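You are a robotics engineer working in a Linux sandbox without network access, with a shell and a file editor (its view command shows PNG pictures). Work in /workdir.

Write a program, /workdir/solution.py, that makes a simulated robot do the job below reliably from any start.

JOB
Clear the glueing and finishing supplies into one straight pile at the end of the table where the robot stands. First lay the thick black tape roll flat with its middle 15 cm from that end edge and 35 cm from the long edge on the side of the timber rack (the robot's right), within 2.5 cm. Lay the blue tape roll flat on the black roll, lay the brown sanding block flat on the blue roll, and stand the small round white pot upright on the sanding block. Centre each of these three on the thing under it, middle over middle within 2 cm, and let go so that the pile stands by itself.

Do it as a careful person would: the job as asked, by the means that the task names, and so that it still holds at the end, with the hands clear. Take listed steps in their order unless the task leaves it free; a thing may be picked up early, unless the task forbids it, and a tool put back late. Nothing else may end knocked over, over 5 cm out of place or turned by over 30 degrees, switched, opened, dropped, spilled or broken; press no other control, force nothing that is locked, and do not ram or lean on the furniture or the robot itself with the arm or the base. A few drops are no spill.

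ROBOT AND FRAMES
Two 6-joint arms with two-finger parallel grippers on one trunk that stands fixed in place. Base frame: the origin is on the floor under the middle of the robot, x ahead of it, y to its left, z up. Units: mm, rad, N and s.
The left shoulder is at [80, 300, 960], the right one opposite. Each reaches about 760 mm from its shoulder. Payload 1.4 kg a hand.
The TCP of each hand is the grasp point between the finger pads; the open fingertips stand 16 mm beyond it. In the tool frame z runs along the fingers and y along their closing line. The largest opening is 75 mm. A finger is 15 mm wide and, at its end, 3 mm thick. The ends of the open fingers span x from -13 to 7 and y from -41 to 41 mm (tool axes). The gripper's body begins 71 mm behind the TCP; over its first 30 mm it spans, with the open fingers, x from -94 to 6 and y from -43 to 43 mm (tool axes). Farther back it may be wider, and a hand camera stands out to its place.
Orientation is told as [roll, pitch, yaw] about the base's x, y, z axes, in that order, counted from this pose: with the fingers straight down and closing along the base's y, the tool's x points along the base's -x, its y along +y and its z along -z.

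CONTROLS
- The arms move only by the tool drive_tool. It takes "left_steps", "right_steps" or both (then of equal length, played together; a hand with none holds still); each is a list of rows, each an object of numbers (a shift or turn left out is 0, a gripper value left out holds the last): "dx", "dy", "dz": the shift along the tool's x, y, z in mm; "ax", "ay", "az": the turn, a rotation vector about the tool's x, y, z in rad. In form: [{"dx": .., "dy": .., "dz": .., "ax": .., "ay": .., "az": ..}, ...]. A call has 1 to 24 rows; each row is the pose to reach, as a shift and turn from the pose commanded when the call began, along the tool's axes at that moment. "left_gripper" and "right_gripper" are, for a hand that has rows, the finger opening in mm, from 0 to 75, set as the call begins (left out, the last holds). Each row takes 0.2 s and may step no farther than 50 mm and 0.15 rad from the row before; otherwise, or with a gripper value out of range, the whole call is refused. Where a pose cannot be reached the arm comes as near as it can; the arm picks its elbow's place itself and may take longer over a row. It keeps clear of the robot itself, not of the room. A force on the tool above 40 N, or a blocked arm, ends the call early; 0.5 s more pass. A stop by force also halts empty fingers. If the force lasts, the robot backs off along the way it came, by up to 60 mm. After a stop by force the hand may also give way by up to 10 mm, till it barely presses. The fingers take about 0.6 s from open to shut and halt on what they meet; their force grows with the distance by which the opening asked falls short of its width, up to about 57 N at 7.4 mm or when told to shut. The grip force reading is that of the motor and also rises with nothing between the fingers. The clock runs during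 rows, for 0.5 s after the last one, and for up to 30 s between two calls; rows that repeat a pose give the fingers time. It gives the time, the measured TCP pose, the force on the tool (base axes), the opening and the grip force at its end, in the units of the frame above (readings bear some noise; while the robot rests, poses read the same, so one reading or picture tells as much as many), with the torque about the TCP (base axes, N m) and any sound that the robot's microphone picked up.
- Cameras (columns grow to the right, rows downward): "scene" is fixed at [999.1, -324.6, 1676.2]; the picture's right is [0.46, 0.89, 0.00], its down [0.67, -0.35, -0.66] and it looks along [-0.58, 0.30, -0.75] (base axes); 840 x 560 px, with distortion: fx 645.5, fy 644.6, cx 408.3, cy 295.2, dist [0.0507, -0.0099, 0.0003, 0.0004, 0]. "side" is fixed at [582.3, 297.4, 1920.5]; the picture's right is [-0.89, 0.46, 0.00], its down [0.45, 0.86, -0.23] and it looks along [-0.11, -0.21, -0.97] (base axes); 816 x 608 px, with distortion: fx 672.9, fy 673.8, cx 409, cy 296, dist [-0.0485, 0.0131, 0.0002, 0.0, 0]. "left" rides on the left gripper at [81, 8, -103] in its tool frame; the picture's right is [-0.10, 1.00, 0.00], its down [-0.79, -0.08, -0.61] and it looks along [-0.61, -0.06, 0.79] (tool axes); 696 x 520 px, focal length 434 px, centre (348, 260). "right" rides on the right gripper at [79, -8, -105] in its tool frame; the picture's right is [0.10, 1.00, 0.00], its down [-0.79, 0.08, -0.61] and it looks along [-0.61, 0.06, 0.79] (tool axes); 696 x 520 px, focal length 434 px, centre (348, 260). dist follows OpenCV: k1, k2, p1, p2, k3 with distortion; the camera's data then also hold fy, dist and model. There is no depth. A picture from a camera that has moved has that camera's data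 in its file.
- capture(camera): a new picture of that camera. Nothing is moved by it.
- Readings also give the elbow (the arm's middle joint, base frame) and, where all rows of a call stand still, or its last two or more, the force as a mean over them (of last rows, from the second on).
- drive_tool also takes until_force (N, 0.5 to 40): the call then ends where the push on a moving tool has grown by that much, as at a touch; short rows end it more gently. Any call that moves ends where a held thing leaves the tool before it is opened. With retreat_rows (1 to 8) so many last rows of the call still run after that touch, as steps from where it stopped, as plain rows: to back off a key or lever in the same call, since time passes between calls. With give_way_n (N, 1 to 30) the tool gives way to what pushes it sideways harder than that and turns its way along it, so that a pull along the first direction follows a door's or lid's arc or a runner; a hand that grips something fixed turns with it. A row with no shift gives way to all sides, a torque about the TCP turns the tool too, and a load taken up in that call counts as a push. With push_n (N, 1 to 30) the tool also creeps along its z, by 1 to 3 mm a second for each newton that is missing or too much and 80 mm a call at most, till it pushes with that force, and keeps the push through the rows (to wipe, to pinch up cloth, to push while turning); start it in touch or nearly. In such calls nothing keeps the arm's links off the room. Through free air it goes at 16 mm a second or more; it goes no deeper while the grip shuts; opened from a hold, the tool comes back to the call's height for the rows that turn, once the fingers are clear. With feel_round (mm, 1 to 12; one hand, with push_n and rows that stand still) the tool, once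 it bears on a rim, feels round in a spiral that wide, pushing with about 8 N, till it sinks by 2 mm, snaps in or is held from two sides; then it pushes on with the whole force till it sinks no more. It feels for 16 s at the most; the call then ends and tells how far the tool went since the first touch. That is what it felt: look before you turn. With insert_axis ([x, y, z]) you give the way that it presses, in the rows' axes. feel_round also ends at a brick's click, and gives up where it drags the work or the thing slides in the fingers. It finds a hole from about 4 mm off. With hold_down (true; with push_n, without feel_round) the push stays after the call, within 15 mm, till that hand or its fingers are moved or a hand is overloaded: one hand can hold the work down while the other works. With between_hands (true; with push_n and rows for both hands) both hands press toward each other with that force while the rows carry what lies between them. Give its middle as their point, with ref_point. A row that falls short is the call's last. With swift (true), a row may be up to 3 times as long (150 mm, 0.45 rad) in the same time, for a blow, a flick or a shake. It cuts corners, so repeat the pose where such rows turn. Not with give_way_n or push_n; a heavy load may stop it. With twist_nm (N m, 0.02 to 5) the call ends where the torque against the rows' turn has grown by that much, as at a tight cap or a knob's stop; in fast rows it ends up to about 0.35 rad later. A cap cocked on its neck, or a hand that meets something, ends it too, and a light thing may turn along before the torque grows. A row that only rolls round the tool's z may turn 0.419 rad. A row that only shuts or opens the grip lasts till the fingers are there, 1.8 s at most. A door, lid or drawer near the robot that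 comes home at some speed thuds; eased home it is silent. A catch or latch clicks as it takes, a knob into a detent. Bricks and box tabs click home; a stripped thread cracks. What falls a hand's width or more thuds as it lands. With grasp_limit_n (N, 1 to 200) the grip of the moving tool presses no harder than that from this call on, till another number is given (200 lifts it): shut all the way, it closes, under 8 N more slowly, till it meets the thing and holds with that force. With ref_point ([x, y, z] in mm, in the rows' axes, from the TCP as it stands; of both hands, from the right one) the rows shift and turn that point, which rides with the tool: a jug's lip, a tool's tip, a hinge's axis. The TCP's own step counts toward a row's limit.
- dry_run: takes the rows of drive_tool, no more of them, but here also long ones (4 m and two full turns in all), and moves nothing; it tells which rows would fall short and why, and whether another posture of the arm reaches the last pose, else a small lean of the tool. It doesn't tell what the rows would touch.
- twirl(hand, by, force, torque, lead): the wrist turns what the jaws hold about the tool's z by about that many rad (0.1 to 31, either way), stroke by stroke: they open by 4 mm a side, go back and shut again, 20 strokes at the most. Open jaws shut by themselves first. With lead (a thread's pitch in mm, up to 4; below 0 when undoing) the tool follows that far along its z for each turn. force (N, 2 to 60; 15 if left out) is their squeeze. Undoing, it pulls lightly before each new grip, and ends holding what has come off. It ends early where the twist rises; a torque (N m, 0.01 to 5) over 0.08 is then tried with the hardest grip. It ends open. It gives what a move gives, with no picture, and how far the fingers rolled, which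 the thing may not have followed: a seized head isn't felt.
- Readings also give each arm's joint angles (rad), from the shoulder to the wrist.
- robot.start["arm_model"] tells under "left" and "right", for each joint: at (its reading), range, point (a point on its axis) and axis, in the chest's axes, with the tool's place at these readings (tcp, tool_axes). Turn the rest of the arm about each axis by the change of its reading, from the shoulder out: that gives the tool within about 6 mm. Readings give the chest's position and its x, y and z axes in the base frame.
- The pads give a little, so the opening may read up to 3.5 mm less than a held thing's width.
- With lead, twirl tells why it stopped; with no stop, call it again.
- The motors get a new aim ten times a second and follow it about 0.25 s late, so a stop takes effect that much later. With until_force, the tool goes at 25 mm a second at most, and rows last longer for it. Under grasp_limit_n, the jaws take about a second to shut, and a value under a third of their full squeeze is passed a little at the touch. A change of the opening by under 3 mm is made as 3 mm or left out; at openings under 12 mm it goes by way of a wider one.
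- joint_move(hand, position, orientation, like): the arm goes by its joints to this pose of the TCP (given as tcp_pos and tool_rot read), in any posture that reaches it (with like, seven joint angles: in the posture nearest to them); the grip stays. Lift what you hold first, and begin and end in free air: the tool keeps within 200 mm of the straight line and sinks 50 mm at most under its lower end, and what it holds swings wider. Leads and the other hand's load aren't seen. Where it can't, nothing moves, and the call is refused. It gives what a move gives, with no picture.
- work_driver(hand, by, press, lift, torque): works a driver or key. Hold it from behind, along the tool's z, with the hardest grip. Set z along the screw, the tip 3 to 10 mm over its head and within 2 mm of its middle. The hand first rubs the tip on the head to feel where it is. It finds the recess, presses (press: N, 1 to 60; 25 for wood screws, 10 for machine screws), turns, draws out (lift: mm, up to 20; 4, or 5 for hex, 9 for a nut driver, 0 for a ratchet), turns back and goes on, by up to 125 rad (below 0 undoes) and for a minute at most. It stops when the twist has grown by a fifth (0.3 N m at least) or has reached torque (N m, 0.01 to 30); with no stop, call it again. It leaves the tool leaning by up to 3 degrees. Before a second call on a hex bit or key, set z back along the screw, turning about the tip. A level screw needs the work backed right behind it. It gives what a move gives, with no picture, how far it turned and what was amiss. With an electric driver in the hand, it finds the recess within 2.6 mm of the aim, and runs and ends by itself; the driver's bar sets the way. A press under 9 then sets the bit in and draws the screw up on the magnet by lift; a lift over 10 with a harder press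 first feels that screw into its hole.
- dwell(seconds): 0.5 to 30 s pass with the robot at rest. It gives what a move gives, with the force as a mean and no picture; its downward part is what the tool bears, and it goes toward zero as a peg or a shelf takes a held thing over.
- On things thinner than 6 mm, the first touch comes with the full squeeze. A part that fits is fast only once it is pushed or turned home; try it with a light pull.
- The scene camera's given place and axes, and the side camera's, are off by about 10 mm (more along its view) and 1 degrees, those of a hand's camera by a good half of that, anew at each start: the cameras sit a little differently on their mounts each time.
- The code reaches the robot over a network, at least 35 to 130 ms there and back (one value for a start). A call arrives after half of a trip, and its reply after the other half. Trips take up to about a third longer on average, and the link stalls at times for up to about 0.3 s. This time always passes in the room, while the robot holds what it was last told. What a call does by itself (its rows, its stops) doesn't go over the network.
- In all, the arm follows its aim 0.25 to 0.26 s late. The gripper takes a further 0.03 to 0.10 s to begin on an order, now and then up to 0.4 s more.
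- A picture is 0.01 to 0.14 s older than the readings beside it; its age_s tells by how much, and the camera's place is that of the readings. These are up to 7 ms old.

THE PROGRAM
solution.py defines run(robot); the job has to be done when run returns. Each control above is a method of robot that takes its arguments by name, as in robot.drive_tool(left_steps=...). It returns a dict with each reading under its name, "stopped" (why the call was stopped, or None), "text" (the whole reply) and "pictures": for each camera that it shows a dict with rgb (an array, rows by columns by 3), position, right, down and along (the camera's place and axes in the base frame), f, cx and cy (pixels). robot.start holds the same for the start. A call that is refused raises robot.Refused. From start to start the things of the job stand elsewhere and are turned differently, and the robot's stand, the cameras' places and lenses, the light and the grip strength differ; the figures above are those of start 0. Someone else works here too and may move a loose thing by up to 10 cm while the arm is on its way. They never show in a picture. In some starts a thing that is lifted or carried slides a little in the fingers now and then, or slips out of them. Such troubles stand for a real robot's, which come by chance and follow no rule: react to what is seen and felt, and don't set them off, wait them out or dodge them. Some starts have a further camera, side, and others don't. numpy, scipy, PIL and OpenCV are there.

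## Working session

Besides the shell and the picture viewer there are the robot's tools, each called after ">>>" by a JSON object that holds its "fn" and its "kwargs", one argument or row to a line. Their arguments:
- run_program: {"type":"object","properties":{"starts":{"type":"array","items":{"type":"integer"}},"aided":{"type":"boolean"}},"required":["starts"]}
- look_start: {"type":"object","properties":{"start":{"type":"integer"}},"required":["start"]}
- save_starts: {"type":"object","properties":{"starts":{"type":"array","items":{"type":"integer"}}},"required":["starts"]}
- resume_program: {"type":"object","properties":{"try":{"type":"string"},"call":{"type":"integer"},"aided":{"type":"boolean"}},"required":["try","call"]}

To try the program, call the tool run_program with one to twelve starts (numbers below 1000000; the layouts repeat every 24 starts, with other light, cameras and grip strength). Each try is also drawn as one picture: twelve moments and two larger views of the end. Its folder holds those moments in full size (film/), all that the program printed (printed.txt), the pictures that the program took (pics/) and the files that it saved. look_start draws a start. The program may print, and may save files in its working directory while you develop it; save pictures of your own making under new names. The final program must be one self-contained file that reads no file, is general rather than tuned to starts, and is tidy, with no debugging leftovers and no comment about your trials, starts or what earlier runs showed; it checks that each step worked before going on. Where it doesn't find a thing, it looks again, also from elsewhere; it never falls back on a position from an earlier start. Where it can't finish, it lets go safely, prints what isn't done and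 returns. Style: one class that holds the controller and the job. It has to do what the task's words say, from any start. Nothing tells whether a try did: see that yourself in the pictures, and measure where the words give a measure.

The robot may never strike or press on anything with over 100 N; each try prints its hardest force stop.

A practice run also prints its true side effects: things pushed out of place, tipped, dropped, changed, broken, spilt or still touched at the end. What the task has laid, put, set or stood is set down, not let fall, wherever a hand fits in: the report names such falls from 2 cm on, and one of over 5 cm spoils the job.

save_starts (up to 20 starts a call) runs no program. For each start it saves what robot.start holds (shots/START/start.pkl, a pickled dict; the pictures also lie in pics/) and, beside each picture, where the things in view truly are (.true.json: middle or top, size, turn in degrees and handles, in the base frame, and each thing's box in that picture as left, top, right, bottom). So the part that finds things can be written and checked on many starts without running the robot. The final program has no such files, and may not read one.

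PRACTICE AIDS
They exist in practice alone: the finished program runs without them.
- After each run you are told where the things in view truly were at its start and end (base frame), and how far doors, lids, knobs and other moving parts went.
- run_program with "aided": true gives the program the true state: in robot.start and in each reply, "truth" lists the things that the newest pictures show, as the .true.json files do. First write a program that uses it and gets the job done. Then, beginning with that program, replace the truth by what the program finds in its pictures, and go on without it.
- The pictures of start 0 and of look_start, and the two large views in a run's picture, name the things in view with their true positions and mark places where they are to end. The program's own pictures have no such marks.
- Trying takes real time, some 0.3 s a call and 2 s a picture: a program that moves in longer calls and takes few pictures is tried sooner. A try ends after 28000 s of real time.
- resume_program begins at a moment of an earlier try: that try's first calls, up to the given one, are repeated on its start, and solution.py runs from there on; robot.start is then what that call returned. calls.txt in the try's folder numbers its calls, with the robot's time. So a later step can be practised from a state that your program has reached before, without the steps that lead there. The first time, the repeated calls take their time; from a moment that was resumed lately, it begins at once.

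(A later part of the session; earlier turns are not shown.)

>>> {"fn": "run_program", "kwargs": {
  "starts": [14,15,16,17,18,19,20,21,22,24,6,4],
  "aided": true
}}

```text
start 14: the program ran to its end; ended at 178 s after 186 calls; force stops 0; side effects: none; picture: runs/008_start14/film.png
truly, at the start (base frame, mm): duct tape middle [650.0, -272.0, 924.0], turned 3.0 degrees; near table end top [540.0, 40.0, 900.0], turned -90.0 degrees; masking tape middle [650.0, 146.0, 912.0], turned -23.0 degrees; sanding block middle [502.0, 61.0, 915.0], turned 0.0 degrees; glue pot middle [456.0, -198.0, 923.0], turned -119.0 degrees; number 5 battery pack middle [539.0, 296.0, 925.0], turned 80.0 degrees; cordless screwdriver middle [536.0, 279.0, 1039.0], turned 80.0 degrees; cordless screwdriver trigger middle [541.0, 305.0, 1046.0], slid to -0.0 (shut 0.0, open 8.0); cordless screwdriver direction switch middle [533.0, 289.0, 1065.0], slid to 5.0 (shut -5.0, open 5.0); cordless screwdriver clutch ring middle [549.0, 350.0, 1098.0], turned to 270.0 degrees (shut 0.0, open 270.0); cordless screwdriver gear switch middle [538.0, 288.0, 1130.0], slid to 0.0 (shut 0.0, open 11.0); cordless screwdriver chuck middle [555.0, 387.0, 1098.0], turned to 0.0 degrees (shut 0.0, open 360.0)
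truly, at the end (base frame, mm): duct tape middle [552.0, -58.0, 924.0], turned 3.0 degrees; near table end top [540.0, 40.0, 900.0], turned -90.0 degrees; masking tape middle [552.0, -58.0, 960.0], turned -42.0 degrees; sanding block middle [553.0, -61.0, 988.0], turned -42.0 degrees; glue pot middle [554.0, -57.0, 1026.0], turned -114.0 degrees; cordless screwdriver direction switch middle [533.0, 289.0, 1065.0], slid to 5.0 (shut -5.0, open 5.0); cordless screwdriver middle [536.0, 279.0, 1039.0], turned 80.0 degrees; cordless screwdriver gear switch middle [538.0, 288.0, 1130.0], slid to 0.0 (shut 0.0, open 11.0); cordless screwdriver trigger middle [541.0, 305.0, 1046.0], slid to -0.0 (shut 0.0, open 8.0); cordless screwdriver clutch ring middle [549.0, 350.0, 1098.0], turned to 270.0 degrees (shut 0.0, open 270.0); cordless screwdriver chuck middle [555.0, 387.0, 1098.0], turned to 0.0 degrees (shut 0.0, open 360.0); number 5 battery pack middle [539.0, 296.0, 925.0], turned 80.0 degrees
truly, parts that move: cordless screwdriver trigger slides from 0 (shut) to 8 (open) mm: -0 at the start, -0 to -0 on the way, -0 at the end; cordless screwdriver direction switch slides from -5 (shut) to 5 (open) mm: 5 at the start, 5 to 5 on the way, 5 at the end; cordless screwdriver clutch ring turns from 0 (shut) to 270 (open) degrees: 270 at the start, 270 to 270 on the way, 270 at the end; cordless screwdriver gear switch slides from 0 (shut) to 11 (open) mm: 0 at the start, 0 to 0 on the way, 0 at the end; cordless screwdriver chuck turns from 0 (shut) to 360 (open) degrees: 0 at the start, 0 to 0 on the way, 0 at the end
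black right c0.2; blue left c0.3; block left c0.5; pot right c0.2; The pile stands.

start 15: the program ran to its end; ended at 68 s after 59 calls; force stops 0; side effects: none; picture: runs/008_start15/film.png
truly, at the start (base frame, mm): duct tape middle [631.0, -291.0, 924.0], turned -66.0 degrees; near table end top [540.0, -10.0, 900.0], turned -90.0 degrees; masking tape middle [638.0, 46.0, 912.0], turned 93.0 degrees; sanding block middle [510.0, 9.0, 915.0], turned 0.0 degrees; glue pot middle [481.0, -319.0, 923.0], turned 164.0 degrees; number 5 battery pack middle [539.0, 246.0, 925.0], turned 80.0 degrees; cordless screwdriver middle [536.0, 229.0, 1039.0], turned 80.0 degrees; cordless screwdriver direction switch middle [533.0, 239.0, 1065.0], slid to 5.0 (shut -5.0, open 5.0); cordless screwdriver clutch ring middle [549.0, 300.0, 1098.0], turned to 270.0 degrees (shut 0.0, open 270.0); cordless screwdriver chuck middle [555.0, 337.0, 1098.0], turned to 0.0 degrees (shut 0.0, open 360.0); cordless screwdriver gear switch middle [538.0, 238.0, 1130.0], slid to 0.0 (shut 0.0, open 11.0)
truly, at the end (base frame, mm): duct tape middle [550.0, -106.0, 924.0], turned -37.0 degrees; near table end top [540.0, -10.0, 900.0], turned -90.0 degrees; masking tape middle [705.0, -28.0, 912.0], turned 87.0 degrees; sanding block middle [510.0, 9.0, 915.0], turned 0.0 degrees; glue pot middle [481.0, -319.0, 923.0], turned 164.0 degrees; cordless screwdriver direction switch middle [533.0, 239.0, 1065.0], slid to 5.0 (shut -5.0, open 5.0); cordless screwdriver middle [536.0, 229.0, 1039.0], turned 80.0 degrees; cordless screwdriver gear switch middle [538.0, 238.0, 1130.0], slid to 0.0 (shut 0.0, open 11.0); cordless screwdriver trigger middle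 [541.0, 255.0, 1046.0], slid to -0.0 (shut 0.0, open 8.0); cordless screwdriver clutch ring middle [549.0, 300.0, 1098.0], turned to 270.0 degrees (shut 0.0, open 270.0); cordless screwdriver chuck middle [555.0, 337.0, 1098.0], turned to 0.0 degrees (shut 0.0, open 360.0); number 5 battery pack middle [539.0, 246.0, 925.0], turned 80.0 degrees
truly, parts that move: cordless screwdriver direction switch slides from -5 (shut) to 5 (open) mm: 5 at the start, 5 to 5 on the way, 5 at the end; cordless screwdriver clutch ring turns from 0 (shut) to 270 (open) degrees: 270 at the start, 270 to 270 on the way, 270 at the end; cordless screwdriver chuck turns from 0 (shut) to 360 (open) degrees: 0 at the start, 0 to 0 on the way, 0 at the end; cordless screwdriver gear switch slides from 0 (shut) to 11 (open) mm: 0 at the start, 0 to 0 on the way, 0 at the end; cordless screwdriver trigger slides from 0 (shut) to 8 (open) mm: -0 at the start, -0 to -0 on the way, -0 at the end
black right c0.3; blue left c1.4; HOVER None; blue right c75.4; Traceback (most recent call last):
  File "solution.py", line 1386, in build
    try: super().build()
         ~~~~~~~~~~~~~^^
  File "solution.py", line 1287, in build
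    raise RuntimeError(f"no safe way to move the {self.undone()[0]}")
RuntimeError: no safe way to move the blue tape roll
; Cannot go on: no safe way to move the blue tape roll.; Not done: placing the blue tape roll, the sanding block, the white pot.

start 16: the program ran to its end; ended at 208 s after 218 calls; force stops 0; side effects: none; picture: runs/008_start16/film.png
truly, at the start (base frame, mm): duct tape middle [656.0, -249.0, 924.0], turned -125.0 degrees; near table end top [540.0, 40.0, 900.0], turned -90.0 degrees; masking tape middle [665.0, 123.0, 912.0], turned -76.0 degrees; sanding block middle [515.0, 134.0, 915.0], turned 0.0 degrees; glue pot middle [486.0, -251.0, 923.0], turned 70.0 degrees; number 5 battery pack middle [539.0, 296.0, 925.0], turned 80.0 degrees; cordless screwdriver middle [536.0, 279.0, 1039.0], turned 80.0 degrees; cordless screwdriver trigger middle [541.0, 305.0, 1046.0], slid to -0.0 (shut 0.0, open 8.0); cordless screwdriver direction switch middle [533.0, 289.0, 1065.0], slid to 5.0 (shut -5.0, open 5.0); cordless screwdriver clutch ring middle [549.0, 350.0, 1098.0], turned to 270.0 degrees (shut 0.0, open 270.0); cordless screwdriver gear switch middle [538.0, 288.0, 1130.0], slid to 0.0 (shut 0.0, open 11.0); cordless screwdriver chuck middle [555.0, 387.0, 1098.0], turned to 0.0 degrees (shut 0.0, open 360.0)
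truly, at the end (base frame, mm): duct tape middle [555.0, -51.0, 924.0], turned -130.0 degrees; near table end top [540.0, 40.0, 900.0], turned -90.0 degrees; masking tape middle [552.0, -50.0, 960.0], turned -137.0 degrees; sanding block middle [554.0, -53.0, 988.0], turned -32.0 degrees; glue pot middle [557.0, -49.0, 1026.0], turned 99.0 degrees; cordless screwdriver direction switch middle [533.0, 289.0, 1065.0], slid to 5.0 (shut -5.0, open 5.0); cordless screwdriver middle [536.0, 279.0, 1039.0], turned 80.0 degrees; cordless screwdriver gear switch middle [538.0, 288.0, 1130.0], slid to 0.0 (shut 0.0, open 11.0); cordless screwdriver trigger middle [541.0, 305.0, 1046.0], slid to -0.0 (shut 0.0, open 8.0); cordless screwdriver clutch ring middle [549.0, 350.0, 1098.0], turned to 270.0 degrees (shut 0.0, open 270.0); cordless screwdriver chuck middle [555.0, 387.0, 1098.0], turned to 0.0 degrees (shut 0.0, open 360.0); number 5 battery pack middle [539.0, 296.0, 925.0], turned 80.0 degrees
truly, parts that move: cordless screwdriver trigger slides from 0 (shut) to 8 (open) mm: -0 at the start, -0 to -0 on the way, -0 at the end; cordless screwdriver direction switch slides from -5 (shut) to 5 (open) mm: 5 at the start, 5 to 5 on the way, 5 at the end; cordless screwdriver clutch ring turns from 0 (shut) to 270 (open) degrees: 270 at the start, 270 to 270 on the way, 270 at the end; cordless screwdriver gear switch slides from 0 (shut) to 11 (open) mm: 0 at the start, 0 to 0 on the way, 0 at the end; cordless screwdriver chuck turns from 0 (shut) to 360 (open) degrees: 0 at the start, 0 to 0 on the way, 0 at the end
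black right c0.3; The black tape roll slipped out of the fingers.; PUT False; black right c0.2; blue left c2.4; block left c0.9; pot right c0.2; The pile stands.

start 17: the program ran to its end; ended at 217 s after 227 calls; force stops 0; side effects: none; picture: runs/008_start17/film.png
truly, at the start (base frame, mm): duct tape middle [647.0, -327.0, 924.0], turned -58.0 degrees; near table end top [540.0, -10.0, 900.0], turned -90.0 degrees; masking tape middle [657.0, 90.0, 912.0], turned 132.0 degrees; sanding block middle [470.0, 59.0, 915.0], turned 0.0 degrees; glue pot middle [486.0, -254.0, 923.0], turned 166.0 degrees; number 5 battery pack middle [539.0, 246.0, 925.0], turned 80.0 degrees; cordless screwdriver middle [536.0, 229.0, 1039.0], turned 80.0 degrees; cordless screwdriver direction switch middle [533.0, 239.0, 1065.0], slid to 5.0 (shut -5.0, open 5.0); cordless screwdriver clutch ring middle [549.0, 300.0, 1098.0], turned to 270.0 degrees (shut 0.0, open 270.0); cordless screwdriver chuck middle [555.0, 337.0, 1098.0], turned to 0.0 degrees (shut 0.0, open 360.0); cordless screwdriver gear switch middle [538.0, 238.0, 1130.0], slid to 0.0 (shut 0.0, open 11.0)
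truly, at the end (base frame, mm): duct tape middle [552.0, -109.0, 924.0], turned -45.0 degrees; near table end top [540.0, -10.0, 900.0], turned -90.0 degrees; masking tape middle [552.0, -109.0, 960.0], turned 88.0 degrees; sanding block middle [551.0, -109.0, 988.0], turned 23.0 degrees; glue pot middle [553.0, -107.0, 1026.0], turned 170.0 degrees; cordless screwdriver direction switch middle [533.0, 239.0, 1065.0], slid to 5.0 (shut -5.0, open 5.0); cordless screwdriver gear switch middle [538.0, 238.0, 1130.0], slid to 0.0 (shut 0.0, open 11.0); cordless screwdriver middle [536.0, 229.0, 1039.0], turned 80.0 degrees; cordless screwdriver trigger middle [541.0, 255.0, 1046.0], slid to -0.0 (shut 0.0, open 8.0); cordless screwdriver clutch ring middle [549.0, 300.0, 1098.0], turned to 270.0 degrees (shut 0.0, open 270.0); cordless screwdriver chuck middle [555.0, 337.0, 1098.0], turned to 0.0 degrees (shut 0.0, open 360.0); number 5 battery pack middle [539.0, 246.0, 925.0], turned 80.0 degrees
truly, parts that move: cordless screwdriver direction switch slides from -5 (shut) to 5 (open) mm: 5 at the start, 5 to 5 on the way, 5 at the end; cordless screwdriver clutch ring turns from 0 (shut) to 270 (open) degrees: 270 at the start, 270 to 270 on the way, 270 at the end; cordless screwdriver chuck turns from 0 (shut) to 360 (open) degrees: 0 at the start, 0 to 0 on the way, 0 at the end; cordless screwdriver gear switch slides from 0 (shut) to 11 (open) mm: 0 at the start, 0 to 0 on the way, 0 at the end; cordless screwdriver trigger slides from 0 (shut) to 8 (open) mm: -0 at the start, -0 to -0 on the way, -0 at the end
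black right c0.2; block left c2.4; blue left c1.9; block right c0.4; pot right c0.2; The pile stands.

start 18: the program ran to its end; ended at 234 s after 228 calls; force stops 0; side effects: none; picture: runs/008_start18/film.png
truly, at the start (base frame, mm): duct tape middle [518.0, -127.0, 924.0], turned 54.0 degrees; near table end top [540.0, 90.0, 900.0], turned -90.0 degrees; masking tape middle [665.0, 185.0, 912.0], turned -76.0 degrees; sanding block middle [507.0, 177.0, 915.0], turned 0.0 degrees; glue pot middle [458.0, -287.0, 923.0], turned 76.0 degrees; number 5 battery pack middle [539.0, 346.0, 925.0], turned 80.0 degrees; cordless screwdriver middle [536.0, 329.0, 1039.0], turned 80.0 degrees; cordless screwdriver trigger middle [541.0, 355.0, 1046.0], slid to -0.0 (shut 0.0, open 8.0); cordless screwdriver direction switch middle [533.0, 339.0, 1065.0], slid to 5.0 (shut -5.0, open 5.0); cordless screwdriver clutch ring middle [549.0, 400.0, 1098.0], turned to 270.0 degrees (shut 0.0, open 270.0); cordless screwdriver gear switch middle [538.0, 338.0, 1130.0], slid to 0.0 (shut 0.0, open 11.0); cordless screwdriver chuck middle [555.0, 437.0, 1098.0], turned to 0.0 degrees (shut 0.0, open 360.0)
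truly, at the end (base frame, mm): duct tape middle [548.0, -7.0, 924.0], turned 65.0 degrees; near table end top [540.0, 90.0, 900.0], turned -90.0 degrees; masking tape middle [550.0, -10.0, 960.0], turned -93.0 degrees; sanding block middle [551.0, -15.0, 988.0], turned -24.0 degrees; glue pot middle [553.0, -9.0, 1026.0], turned 101.0 degrees; cordless screwdriver direction switch middle [533.0, 339.0, 1065.0], slid to 5.0 (shut -5.0, open 5.0); cordless screwdriver middle [536.0, 329.0, 1039.0], turned 80.0 degrees; cordless screwdriver gear switch middle [538.0, 338.0, 1130.0], slid to 0.0 (shut 0.0, open 11.0); cordless screwdriver trigger middle [541.0, 355.0, 1046.0], slid to -0.0 (shut 0.0, open 8.0); cordless screwdriver clutch ring middle [549.0, 400.0, 1098.0], turned to 270.0 degrees (shut 0.0, open 270.0); number 5 battery pack middle [539.0, 346.0, 925.0], turned 80.0 degrees; cordless screwdriver chuck middle [555.0, 437.0, 1098.0], turned to 0.0 degrees (shut 0.0, open 360.0)
truly, parts that move: cordless screwdriver trigger slides from 0 (shut) to 8 (open) mm: -0 at the start, -0 to -0 on the way, -0 at the end; cordless screwdriver direction switch slides from -5 (shut) to 5 (open) mm: 5 at the start, 5 to 5 on the way, 5 at the end; cordless screwdriver clutch ring turns from 0 (shut) to 270 (open) degrees: 270 at the start, 270 to 270 on the way, 270 at the end; cordless screwdriver gear switch slides from 0 (shut) to 11 (open) mm: 0 at the start, 0 to 0 on the way, 0 at the end; cordless screwdriver chuck turns from 0 (shut) to 360 (open) degrees: 0 at the start, 0 to 0 on the way, 0 at the end
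black right c0.1; block left c1.9; blue left c0.4; block left c0.3; pot right c0.2; The pile stands.

start 19: the program ran to its end; ended at 177 s after 192 calls; force stops 0; side effects: none; picture: runs/008_start19/film.png
truly, at the start (base frame, mm): duct tape middle [577.0, -39.0, 924.0], turned 179.0 degrees; near table end top [540.0, 90.0, 900.0], turned -90.0 degrees; masking tape middle [669.0, 129.0, 912.0], turned 80.0 degrees; sanding block middle [534.0, 107.0, 915.0], turned 0.0 degrees; glue pot middle [477.0, -290.0, 923.0], turned -73.0 degrees; number 5 battery pack middle [539.0, 346.0, 925.0], turned 80.0 degrees; cordless screwdriver middle [536.0, 329.0, 1039.0], turned 80.0 degrees; cordless screwdriver trigger middle [541.0, 355.0, 1046.0], slid to -0.0 (shut 0.0, open 8.0); cordless screwdriver direction switch middle [533.0, 339.0, 1065.0], slid to 5.0 (shut -5.0, open 5.0); cordless screwdriver clutch ring middle [549.0, 400.0, 1098.0], turned to 270.0 degrees (shut 0.0, open 270.0); cordless screwdriver gear switch middle [538.0, 338.0, 1130.0], slid to 0.0 (shut 0.0, open 11.0); cordless screwdriver chuck middle [555.0, 437.0, 1098.0], turned to 0.0 degrees (shut 0.0, open 360.0)
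truly, at the end (base frame, mm): duct tape middle [550.0, -5.0, 924.0], turned -157.0 degrees; near table end top [540.0, 90.0, 900.0], turned -90.0 degrees; masking tape middle [554.0, -10.0, 960.0], turned 57.0 degrees; sanding block middle [555.0, -13.0, 988.0], turned -31.0 degrees; glue pot middle [557.0, -9.0, 1026.0], turned -40.0 degrees; cordless screwdriver direction switch middle [533.0, 339.0, 1065.0], slid to 5.0 (shut -5.0, open 5.0); cordless screwdriver middle [536.0, 329.0, 1039.0], turned 80.0 degrees; cordless screwdriver gear switch middle [538.0, 338.0, 1130.0], slid to 0.0 (shut 0.0, open 11.0); cordless screwdriver trigger middle [541.0, 355.0, 1046.0], slid to -0.0 (shut 0.0, open 8.0); cordless screwdriver clutch ring middle [549.0, 400.0, 1098.0], turned to 270.0 degrees (shut 0.0, open 270.0); number 5 battery pack middle [539.0, 346.0, 925.0], turned 80.0 degrees; cordless screwdriver chuck middle [555.0, 437.0, 1098.0], turned to 0.0 degrees (shut 0.0, open 360.0)
truly, parts that move: cordless screwdriver trigger slides from 0 (shut) to 8 (open) mm: -0 at the start, -0 to -0 on the way, -0 at the end; cordless screwdriver direction switch slides from -5 (shut) to 5 (open) mm: 5 at the start, 5 to 5 on the way, 5 at the end; cordless screwdriver clutch ring turns from 0 (shut) to 270 (open) degrees: 270 at the start, 270 to 270 on the way, 270 at the end; cordless screwdriver gear switch slides from 0 (shut) to 11 (open) mm: 0 at the start, 0 to 0 on the way, 0 at the end; cordless screwdriver chuck turns from 0 (shut) to 360 (open) degrees: 0 at the start, 0 to 0 on the way, 0 at the end
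black right c0.2; blue left c0.5; block left c1.1; pot right c0.3; The pile stands.

start 20: the program ran to its end; ended at 176 s after 191 calls; force stops 0; side effects: none; picture: runs/008_start20/film.png
truly, at the start (base frame, mm): duct tape middle [613.0, -104.0, 924.0], turned 116.0 degrees; near table end top [540.0, 40.0, 900.0], turned -90.0 degrees; masking tape middle [625.0, 110.0, 912.0], turned -89.0 degrees; sanding block middle [484.0, 144.0, 915.0], turned 0.0 degrees; glue pot middle [508.0, -303.0, 923.0], turned -106.0 degrees; number 5 battery pack middle [539.0, 296.0, 925.0], turned 80.0 degrees; cordless screwdriver middle [536.0, 279.0, 1039.0], turned 80.0 degrees; cordless screwdriver direction switch middle [533.0, 289.0, 1065.0], slid to 5.0 (shut -5.0, open 5.0); cordless screwdriver clutch ring middle [549.0, 350.0, 1098.0], turned to 270.0 degrees (shut 0.0, open 270.0); cordless screwdriver gear switch middle [538.0, 288.0, 1130.0], slid to 0.0 (shut 0.0, open 11.0); cordless screwdriver chuck middle [555.0, 387.0, 1098.0], turned to 0.0 degrees (shut 0.0, open 360.0)
truly, at the end (base frame, mm): duct tape middle [548.0, -58.0, 924.0], turned 139.0 degrees; near table end top [540.0, 40.0, 900.0], turned -90.0 degrees; masking tape middle [550.0, -61.0, 960.0], turned -131.0 degrees; sanding block middle [551.0, -66.0, 988.0], turned -32.0 degrees; glue pot middle [556.0, -64.0, 1026.0], turned -90.0 degrees; cordless screwdriver direction switch middle [533.0, 289.0, 1065.0], slid to 5.0 (shut -5.0, open 5.0); cordless screwdriver middle [536.0, 279.0, 1039.0], turned 80.0 degrees; cordless screwdriver gear switch middle [538.0, 288.0, 1130.0], slid to 0.0 (shut 0.0, open 11.0); cordless screwdriver trigger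 middle [541.0, 305.0, 1046.0], slid to -0.0 (shut 0.0, open 8.0); cordless screwdriver clutch ring middle [549.0, 350.0, 1098.0], turned to 270.0 degrees (shut 0.0, open 270.0); cordless screwdriver chuck middle [555.0, 387.0, 1098.0], turned to 0.0 degrees (shut 0.0, open 360.0); number 5 battery pack middle [539.0, 296.0, 925.0], turned 80.0 degrees
truly, parts that move: cordless screwdriver direction switch slides from -5 (shut) to 5 (open) mm: 5 at the start, 5 to 5 on the way, 5 at the end; cordless screwdriver clutch ring turns from 0 (shut) to 270 (open) degrees: 270 at the start, 270 to 270 on the way, 270 at the end; cordless screwdriver gear switch slides from 0 (shut) to 11 (open) mm: 0 at the start, 0 to 0 on the way, 0 at the end; cordless screwdriver chuck turns from 0 (shut) to 360 (open) degrees: 0 at the start, 0 to 0 on the way, 0 at the end; cordless screwdriver trigger slides from 0 (shut) to 8 (open) mm: -0 at the start, -0 to -0 on the way, -0 at the end
black right c0.2; blue left c0.4; block left c0.5; pot right c0.3; The pile stands.

start 21: the program ran to its end; ended at 214 s after 208 calls; force stops 0; side effects: none; picture: runs/008_start21/film.png
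truly, at the start (base frame, mm): duct tape middle [586.0, -131.0, 924.0], turned 132.0 degrees; near table end top [540.0, -10.0, 900.0], turned -90.0 degrees; masking tape middle [658.0, 50.0, 912.0], turned -90.0 degrees; sanding block middle [534.0, 86.0, 915.0], turned 0.0 degrees; glue pot middle [487.0, -301.0, 923.0], turned -157.0 degrees; number 5 battery pack middle [539.0, 246.0, 925.0], turned 80.0 degrees; cordless screwdriver trigger middle [541.0, 255.0, 1046.0], slid to -0.0 (shut 0.0, open 8.0); cordless screwdriver middle [536.0, 229.0, 1039.0], turned 80.0 degrees; cordless screwdriver direction switch middle [533.0, 239.0, 1065.0], slid to 5.0 (shut -5.0, open 5.0); cordless screwdriver clutch ring middle [549.0, 300.0, 1098.0], turned to 270.0 degrees (shut 0.0, open 270.0); cordless screwdriver chuck middle [555.0, 337.0, 1098.0], turned to 0.0 degrees (shut 0.0, open 360.0); cordless screwdriver gear switch middle [538.0, 238.0, 1130.0], slid to 0.0 (shut 0.0, open 11.0)
truly, at the end (base frame, mm): duct tape middle [555.0, -105.0, 924.0], turned 139.0 degrees; near table end top [540.0, -10.0, 900.0], turned -90.0 degrees; masking tape middle [555.0, -105.0, 960.0], turned -126.0 degrees; sanding block middle [556.0, -106.0, 988.0], turned 24.0 degrees; glue pot middle [559.0, -102.0, 1026.0], turned -137.0 degrees; cordless screwdriver direction switch middle [533.0, 239.0, 1065.0], slid to 5.0 (shut -5.0, open 5.0); cordless screwdriver gear switch middle [538.0, 238.0, 1130.0], slid to 0.0 (shut 0.0, open 11.0); cordless screwdriver middle [536.0, 229.0, 1039.0], turned 80.0 degrees; cordless screwdriver trigger middle [541.0, 255.0, 1046.0], slid to -0.0 (shut 0.0, open 8.0); cordless screwdriver clutch ring middle [549.0, 300.0, 1098.0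], turned to 270.0 degrees (shut 0.0, open 270.0); cordless screwdriver chuck middle [555.0, 337.0, 1098.0], turned to 0.0 degrees (shut 0.0, open 360.0); number 5 battery pack middle [539.0, 246.0, 925.0], turned 80.0 degrees
truly, parts that move: cordless screwdriver trigger slides from 0 (shut) to 8 (open) mm: -0 at the start, -0 to -0 on the way, -0 at the end; cordless screwdriver direction switch slides from -5 (shut) to 5 (open) mm: 5 at the start, 5 to 5 on the way, 5 at the end; cordless screwdriver clutch ring turns from 0 (shut) to 270 (open) degrees: 270 at the start, 270 to 270 on the way, 270 at the end; cordless screwdriver chuck turns from 0 (shut) to 360 (open) degrees: 0 at the start, 0 to 0 on the way, 0 at the end; cordless screwdriver gear switch slides from 0 (shut) to 11 (open) mm: 0 at the start, 0 to 0 on the way, 0 at the end
black right c0.1; blue left c4.2; block left c1.6; The sanding block slipped out of the fingers.; PUT False; block right c0.8; pot right c0.2; The pile stands.

start 22: the program ran to its end; ended at 178 s after 177 calls; force stops 0; side effects: none; picture: runs/008_start22/film.png
truly, at the start (base frame, mm): duct tape middle [655.0, -112.0, 924.0], turned -56.0 degrees; near table end top [540.0, 40.0, 900.0], turned -90.0 degrees; masking tape middle [661.0, 140.0, 912.0], turned -126.0 degrees; sanding block middle [443.0, 124.0, 915.0], turned 0.0 degrees; glue pot middle [584.0, -296.0, 923.0], turned 114.0 degrees; number 5 battery pack middle [539.0, 296.0, 925.0], turned 80.0 degrees; cordless screwdriver middle [536.0, 279.0, 1039.0], turned 80.0 degrees; cordless screwdriver direction switch middle [533.0, 289.0, 1065.0], slid to 5.0 (shut -5.0, open 5.0); cordless screwdriver clutch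 ring middle [549.0, 350.0, 1098.0], turned to 270.0 degrees (shut 0.0, open 270.0); cordless screwdriver gear switch middle [538.0, 288.0, 1130.0], slid to 0.0 (shut 0.0, open 11.0); cordless screwdriver chuck middle [555.0, 387.0, 1098.0], turned to 0.0 degrees (shut 0.0, open 360.0)
truly, at the end (base frame, mm): duct tape middle [548.0, -52.0, 924.0], turned -28.0 degrees; near table end top [540.0, 40.0, 900.0], turned -90.0 degrees; masking tape middle [549.0, -53.0, 960.0], turned -143.0 degrees; sanding block middle [549.0, -56.0, 988.0], turned -32.0 degrees; glue pot middle [546.0, -54.0, 1026.0], turned 130.0 degrees; cordless screwdriver direction switch middle [533.0, 289.0, 1065.0], slid to 5.0 (shut -5.0, open 5.0); cordless screwdriver middle [536.0, 279.0, 1039.0], turned 80.0 degrees; cordless screwdriver gear switch middle [538.0, 288.0, 1130.0], slid to 0.0 (shut 0.0, open 11.0); cordless screwdriver trigger middle [541.0, 305.0, 1046.0], slid to -0.0 (shut 0.0, open 8.0); cordless screwdriver clutch ring middle [549.0, 350.0, 1098.0], turned to 270.0 degrees (shut 0.0, open 270.0); cordless screwdriver chuck middle [555.0, 387.0, 1098.0], turned to 0.0 degrees (shut 0.0, open 360.0); number 5 battery pack middle [539.0, 296.0, 925.0], turned 80.0 degrees
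truly, parts that move: cordless screwdriver direction switch slides from -5 (shut) to 5 (open) mm: 5 at the start, 5 to 5 on the way, 5 at the end; cordless screwdriver clutch ring turns from 0 (shut) to 270 (open) degrees: 270 at the start, 270 to 270 on the way, 270 at the end; cordless screwdriver gear switch slides from 0 (shut) to 11 (open) mm: 0 at the start, 0 to 0 on the way, 0 at the end; cordless screwdriver chuck turns from 0 (shut) to 360 (open) degrees: 0 at the start, 0 to 0 on the way, 0 at the end; cordless screwdriver trigger slides from 0 (shut) to 8 (open) mm: -0 at the start, -0 to -0 on the way, -0 at the end
black right c0.3; blue left c1.3; block left c0.4; pot right c0.2; The pile stands.

start 24: the program ran to its end; ended at 185 s after 195 calls; force stops 0; side effects: none; picture: runs/008_start24/film.png
truly, at the start (base frame, mm): duct tape middle [623.0, -88.0, 924.0], turned -122.0 degrees; near table end top [540.0, 90.0, 900.0], turned -90.0 degrees; masking tape middle [649.0, 159.0, 912.0], turned -76.0 degrees; sanding block middle [499.0, 176.0, 915.0], turned 0.0 degrees; glue pot middle [447.0, -295.0, 923.0], turned -55.0 degrees; number 5 battery pack middle [539.0, 346.0, 925.0], turned 80.0 degrees; cordless screwdriver middle [536.0, 329.0, 1039.0], turned 80.0 degrees; cordless screwdriver trigger middle [541.0, 355.0, 1046.0], slid to -0.0 (shut 0.0, open 8.0); cordless screwdriver direction switch middle [533.0, 339.0, 1065.0], slid to 5.0 (shut -5.0, open 5.0); cordless screwdriver clutch ring middle [549.0, 400.0, 1098.0], turned to 270.0 degrees (shut 0.0, open 270.0); cordless screwdriver gear switch middle [538.0, 338.0, 1130.0], slid to 0.0 (shut 0.0, open 11.0); cordless screwdriver chuck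 middle [555.0, 437.0, 1098.0], turned to 0.0 degrees (shut 0.0, open 360.0)
truly, at the end (base frame, mm): duct tape middle [552.0, -5.0, 924.0], turned -125.0 degrees; near table end top [540.0, 90.0, 900.0], turned -90.0 degrees; masking tape middle [552.0, -7.0, 960.0], turned -120.0 degrees; sanding block middle [556.0, -9.0, 988.0], turned -23.0 degrees; glue pot middle [558.0, -7.0, 1026.0], turned -30.0 degrees; cordless screwdriver direction switch middle [533.0, 339.0, 1065.0], slid to 5.0 (shut -5.0, open 5.0); cordless screwdriver middle [536.0, 329.0, 1039.0], turned 80.0 degrees; cordless screwdriver gear switch middle [538.0, 338.0, 1130.0], slid to 0.0 (shut 0.0, open 11.0); cordless screwdriver trigger middle [541.0, 355.0, 1046.0], slid to -0.0 (shut 0.0, open 8.0); cordless screwdriver clutch ring middle [549.0, 400.0, 1098.0], turned to 270.0 degrees (shut 0.0, open 270.0); number 5 battery pack middle [539.0, 346.0, 925.0], turned 80.0 degrees; cordless screwdriver chuck middle [555.0, 437.0, 1098.0], turned to 0.0 degrees (shut 0.0, open 360.0)
truly, parts that move: cordless screwdriver trigger slides from 0 (shut) to 8 (open) mm: -0 at the start, -0 to -0 on the way, -0 at the end; cordless screwdriver direction switch slides from -5 (shut) to 5 (open) mm: 5 at the start, 5 to 5 on the way, 5 at the end; cordless screwdriver clutch ring turns from 0 (shut) to 270 (open) degrees: 270 at the start, 270 to 270 on the way, 270 at the end; cordless screwdriver gear switch slides from 0 (shut) to 11 (open) mm: 0 at the start, 0 to 0 on the way, 0 at the end; cordless screwdriver chuck turns from 0 (shut) to 360 (open) degrees: 0 at the start, 0 to 0 on the way, 0 at the end
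black right c0.2; blue left c0.4; block left c0.3; pot right c0.3; The pile stands.

start 6: the program ran to its end; ended at 179 s after 184 calls; force stops 0; side effects: none; picture: runs/008_start6/film.png
truly, at the start (base frame, mm): duct tape middle [608.0, -191.0, 924.0], turned -2.0 degrees; near table end top [540.0, 140.0, 900.0], turned -90.0 degrees; masking tape middle [669.0, 240.0, 912.0], turned -14.0 degrees; sanding block middle [530.0, 145.0, 915.0], turned 0.0 degrees; glue pot middle [438.0, -171.0, 923.0], turned 158.0 degrees; number 5 battery pack middle [539.0, 396.0, 925.0], turned 80.0 degrees; cordless screwdriver middle [536.0, 379.0, 1039.0], turned 80.0 degrees; cordless screwdriver direction switch middle [533.0, 389.0, 1065.0], slid to 5.0 (shut -5.0, open 5.0); cordless screwdriver trigger middle [541.0, 405.0, 1046.0], slid to -0.0 (shut 0.0, open 8.0); cordless screwdriver gear switch middle [538.0, 388.0, 1130.0], slid to 0.0 (shut 0.0, open 11.0); cordless screwdriver clutch ring middle [549.0, 450.0, 1098.0], turned to 270.0 degrees (shut 0.0, open 270.0); cordless screwdriver chuck middle [555.0, 487.0, 1098.0], turned to 0.0 degrees (shut 0.0, open 360.0)
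truly, at the end (base frame, mm): duct tape middle [552.0, 42.0, 924.0], turned 17.0 degrees; near table end top [540.0, 140.0, 900.0], turned -90.0 degrees; masking tape middle [553.0, 40.0, 960.0], turned -26.0 degrees; sanding block middle [558.0, 34.0, 988.0], turned -24.0 degrees; glue pot middle [563.0, 35.0, 1026.0], turned -176.0 degrees; cordless screwdriver middle [536.0, 379.0, 1039.0], turned 80.0 degrees; cordless screwdriver direction switch middle [533.0, 389.0, 1065.0], slid to 5.0 (shut -5.0, open 5.0); cordless screwdriver gear switch middle [538.0, 388.0, 1130.0], slid to 0.0 (shut 0.0, open 11.0); cordless screwdriver trigger middle [541.0, 405.0, 1046.0], slid to -0.0 (shut 0.0, open 8.0); cordless screwdriver clutch ring middle [549.0, 450.0, 1098.0], turned to 270.0 degrees (shut 0.0, open 270.0); number 5 battery pack middle [539.0, 396.0, 925.0], turned 80.0 degrees; cordless screwdriver chuck middle [555.0, 487.0, 1098.0], turned to 0.0 degrees (shut 0.0, open 360.0)
truly, parts that move: cordless screwdriver direction switch slides from -5 (shut) to 5 (open) mm: 5 at the start, 5 to 5 on the way, 5 at the end; cordless screwdriver trigger slides from 0 (shut) to 8 (open) mm: -0 at the start, -0 to -0 on the way, -0 at the end; cordless screwdriver gear switch slides from 0 (shut) to 11 (open) mm: 0 at the start, 0 to 0 on the way, 0 at the end; cordless screwdriver clutch ring turns from 0 (shut) to 270 (open) degrees: 270 at the start, 270 to 270 on the way, 270 at the end; cordless screwdriver chuck turns from 0 (shut) to 360 (open) degrees: 0 at the start, 0 to 0 on the way, 0 at the end
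black right c0.2; blue left c0.2; block left c1.9; pot left c0.2; The pile stands.

start 4: the program ran to its end; ended at 177 s after 187 calls; force stops 0; side effects: none; picture: runs/008_start4/film.png
truly, at the start (base frame, mm): duct tape middle [638.0, -43.0, 924.0], turned -7.0 degrees; near table end top [540.0, 90.0, 900.0], turned -90.0 degrees; masking tape middle [638.0, 139.0, 912.0], turned 98.0 degrees; sanding block middle [479.0, 238.0, 915.0], turned 0.0 degrees; glue pot middle [578.0, -181.0, 923.0], turned 107.0 degrees; number 5 battery pack middle [539.0, 346.0, 925.0], turned 80.0 degrees; cordless screwdriver middle [536.0, 329.0, 1039.0], turned 80.0 degrees; cordless screwdriver direction switch middle [533.0, 339.0, 1065.0], slid to 5.0 (shut -5.0, open 5.0); cordless screwdriver clutch ring middle [549.0, 400.0, 1098.0], turned to 270.0 degrees (shut 0.0, open 270.0); cordless screwdriver gear switch middle [538.0, 338.0, 1130.0], slid to 0.0 (shut 0.0, open 11.0); cordless screwdriver chuck middle [555.0, 437.0, 1098.0], turned to 0.0 degrees (shut 0.0, open 360.0)
truly, at the end (base frame, mm): duct tape middle [552.0, -10.0, 924.0], turned -7.0 degrees; near table end top [540.0, 90.0, 900.0], turned -90.0 degrees; masking tape middle [554.0, -10.0, 960.0], turned 68.0 degrees; sanding block middle [556.0, -12.0, 988.0], turned -32.0 degrees; glue pot middle [556.0, -10.0, 1026.0], turned 112.0 degrees; cordless screwdriver direction switch middle [533.0, 339.0, 1065.0], slid to 5.0 (shut -5.0, open 5.0); cordless screwdriver middle [536.0, 329.0, 1039.0], turned 80.0 degrees; cordless screwdriver gear switch middle [538.0, 338.0, 1130.0], slid to 0.0 (shut 0.0, open 11.0); cordless screwdriver clutch ring middle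 [549.0, 400.0, 1098.0], turned to 270.0 degrees (shut 0.0, open 270.0); number 5 battery pack middle [539.0, 346.0, 925.0], turned 80.0 degrees; cordless screwdriver chuck middle [555.0, 437.0, 1098.0], turned to 0.0 degrees (shut 0.0, open 360.0)
truly, parts that move: cordless screwdriver direction switch slides from -5 (shut) to 5 (open) mm: 5 at the start, 5 to 5 on the way, 5 at the end; cordless screwdriver clutch ring turns from 0 (shut) to 270 (open) degrees: 270 at the start, 270 to 270 on the way, 270 at the end; cordless screwdriver gear switch slides from 0 (shut) to 11 (open) mm: 0 at the start, 0 to 0 on the way, 0 at the end; cordless screwdriver chuck turns from 0 (shut) to 360 (open) degrees: 0 at the start, 0 to 0 on the way, 0 at the end; cordless screwdriver trigger slides from 0 (shut) to 8 (open) mm: -0 at the start, -0 to -0 on the way, -0 at the end
black right c0.2; blue left c0.3; block left c0.5; pot right c0.2; The pile stands.
```

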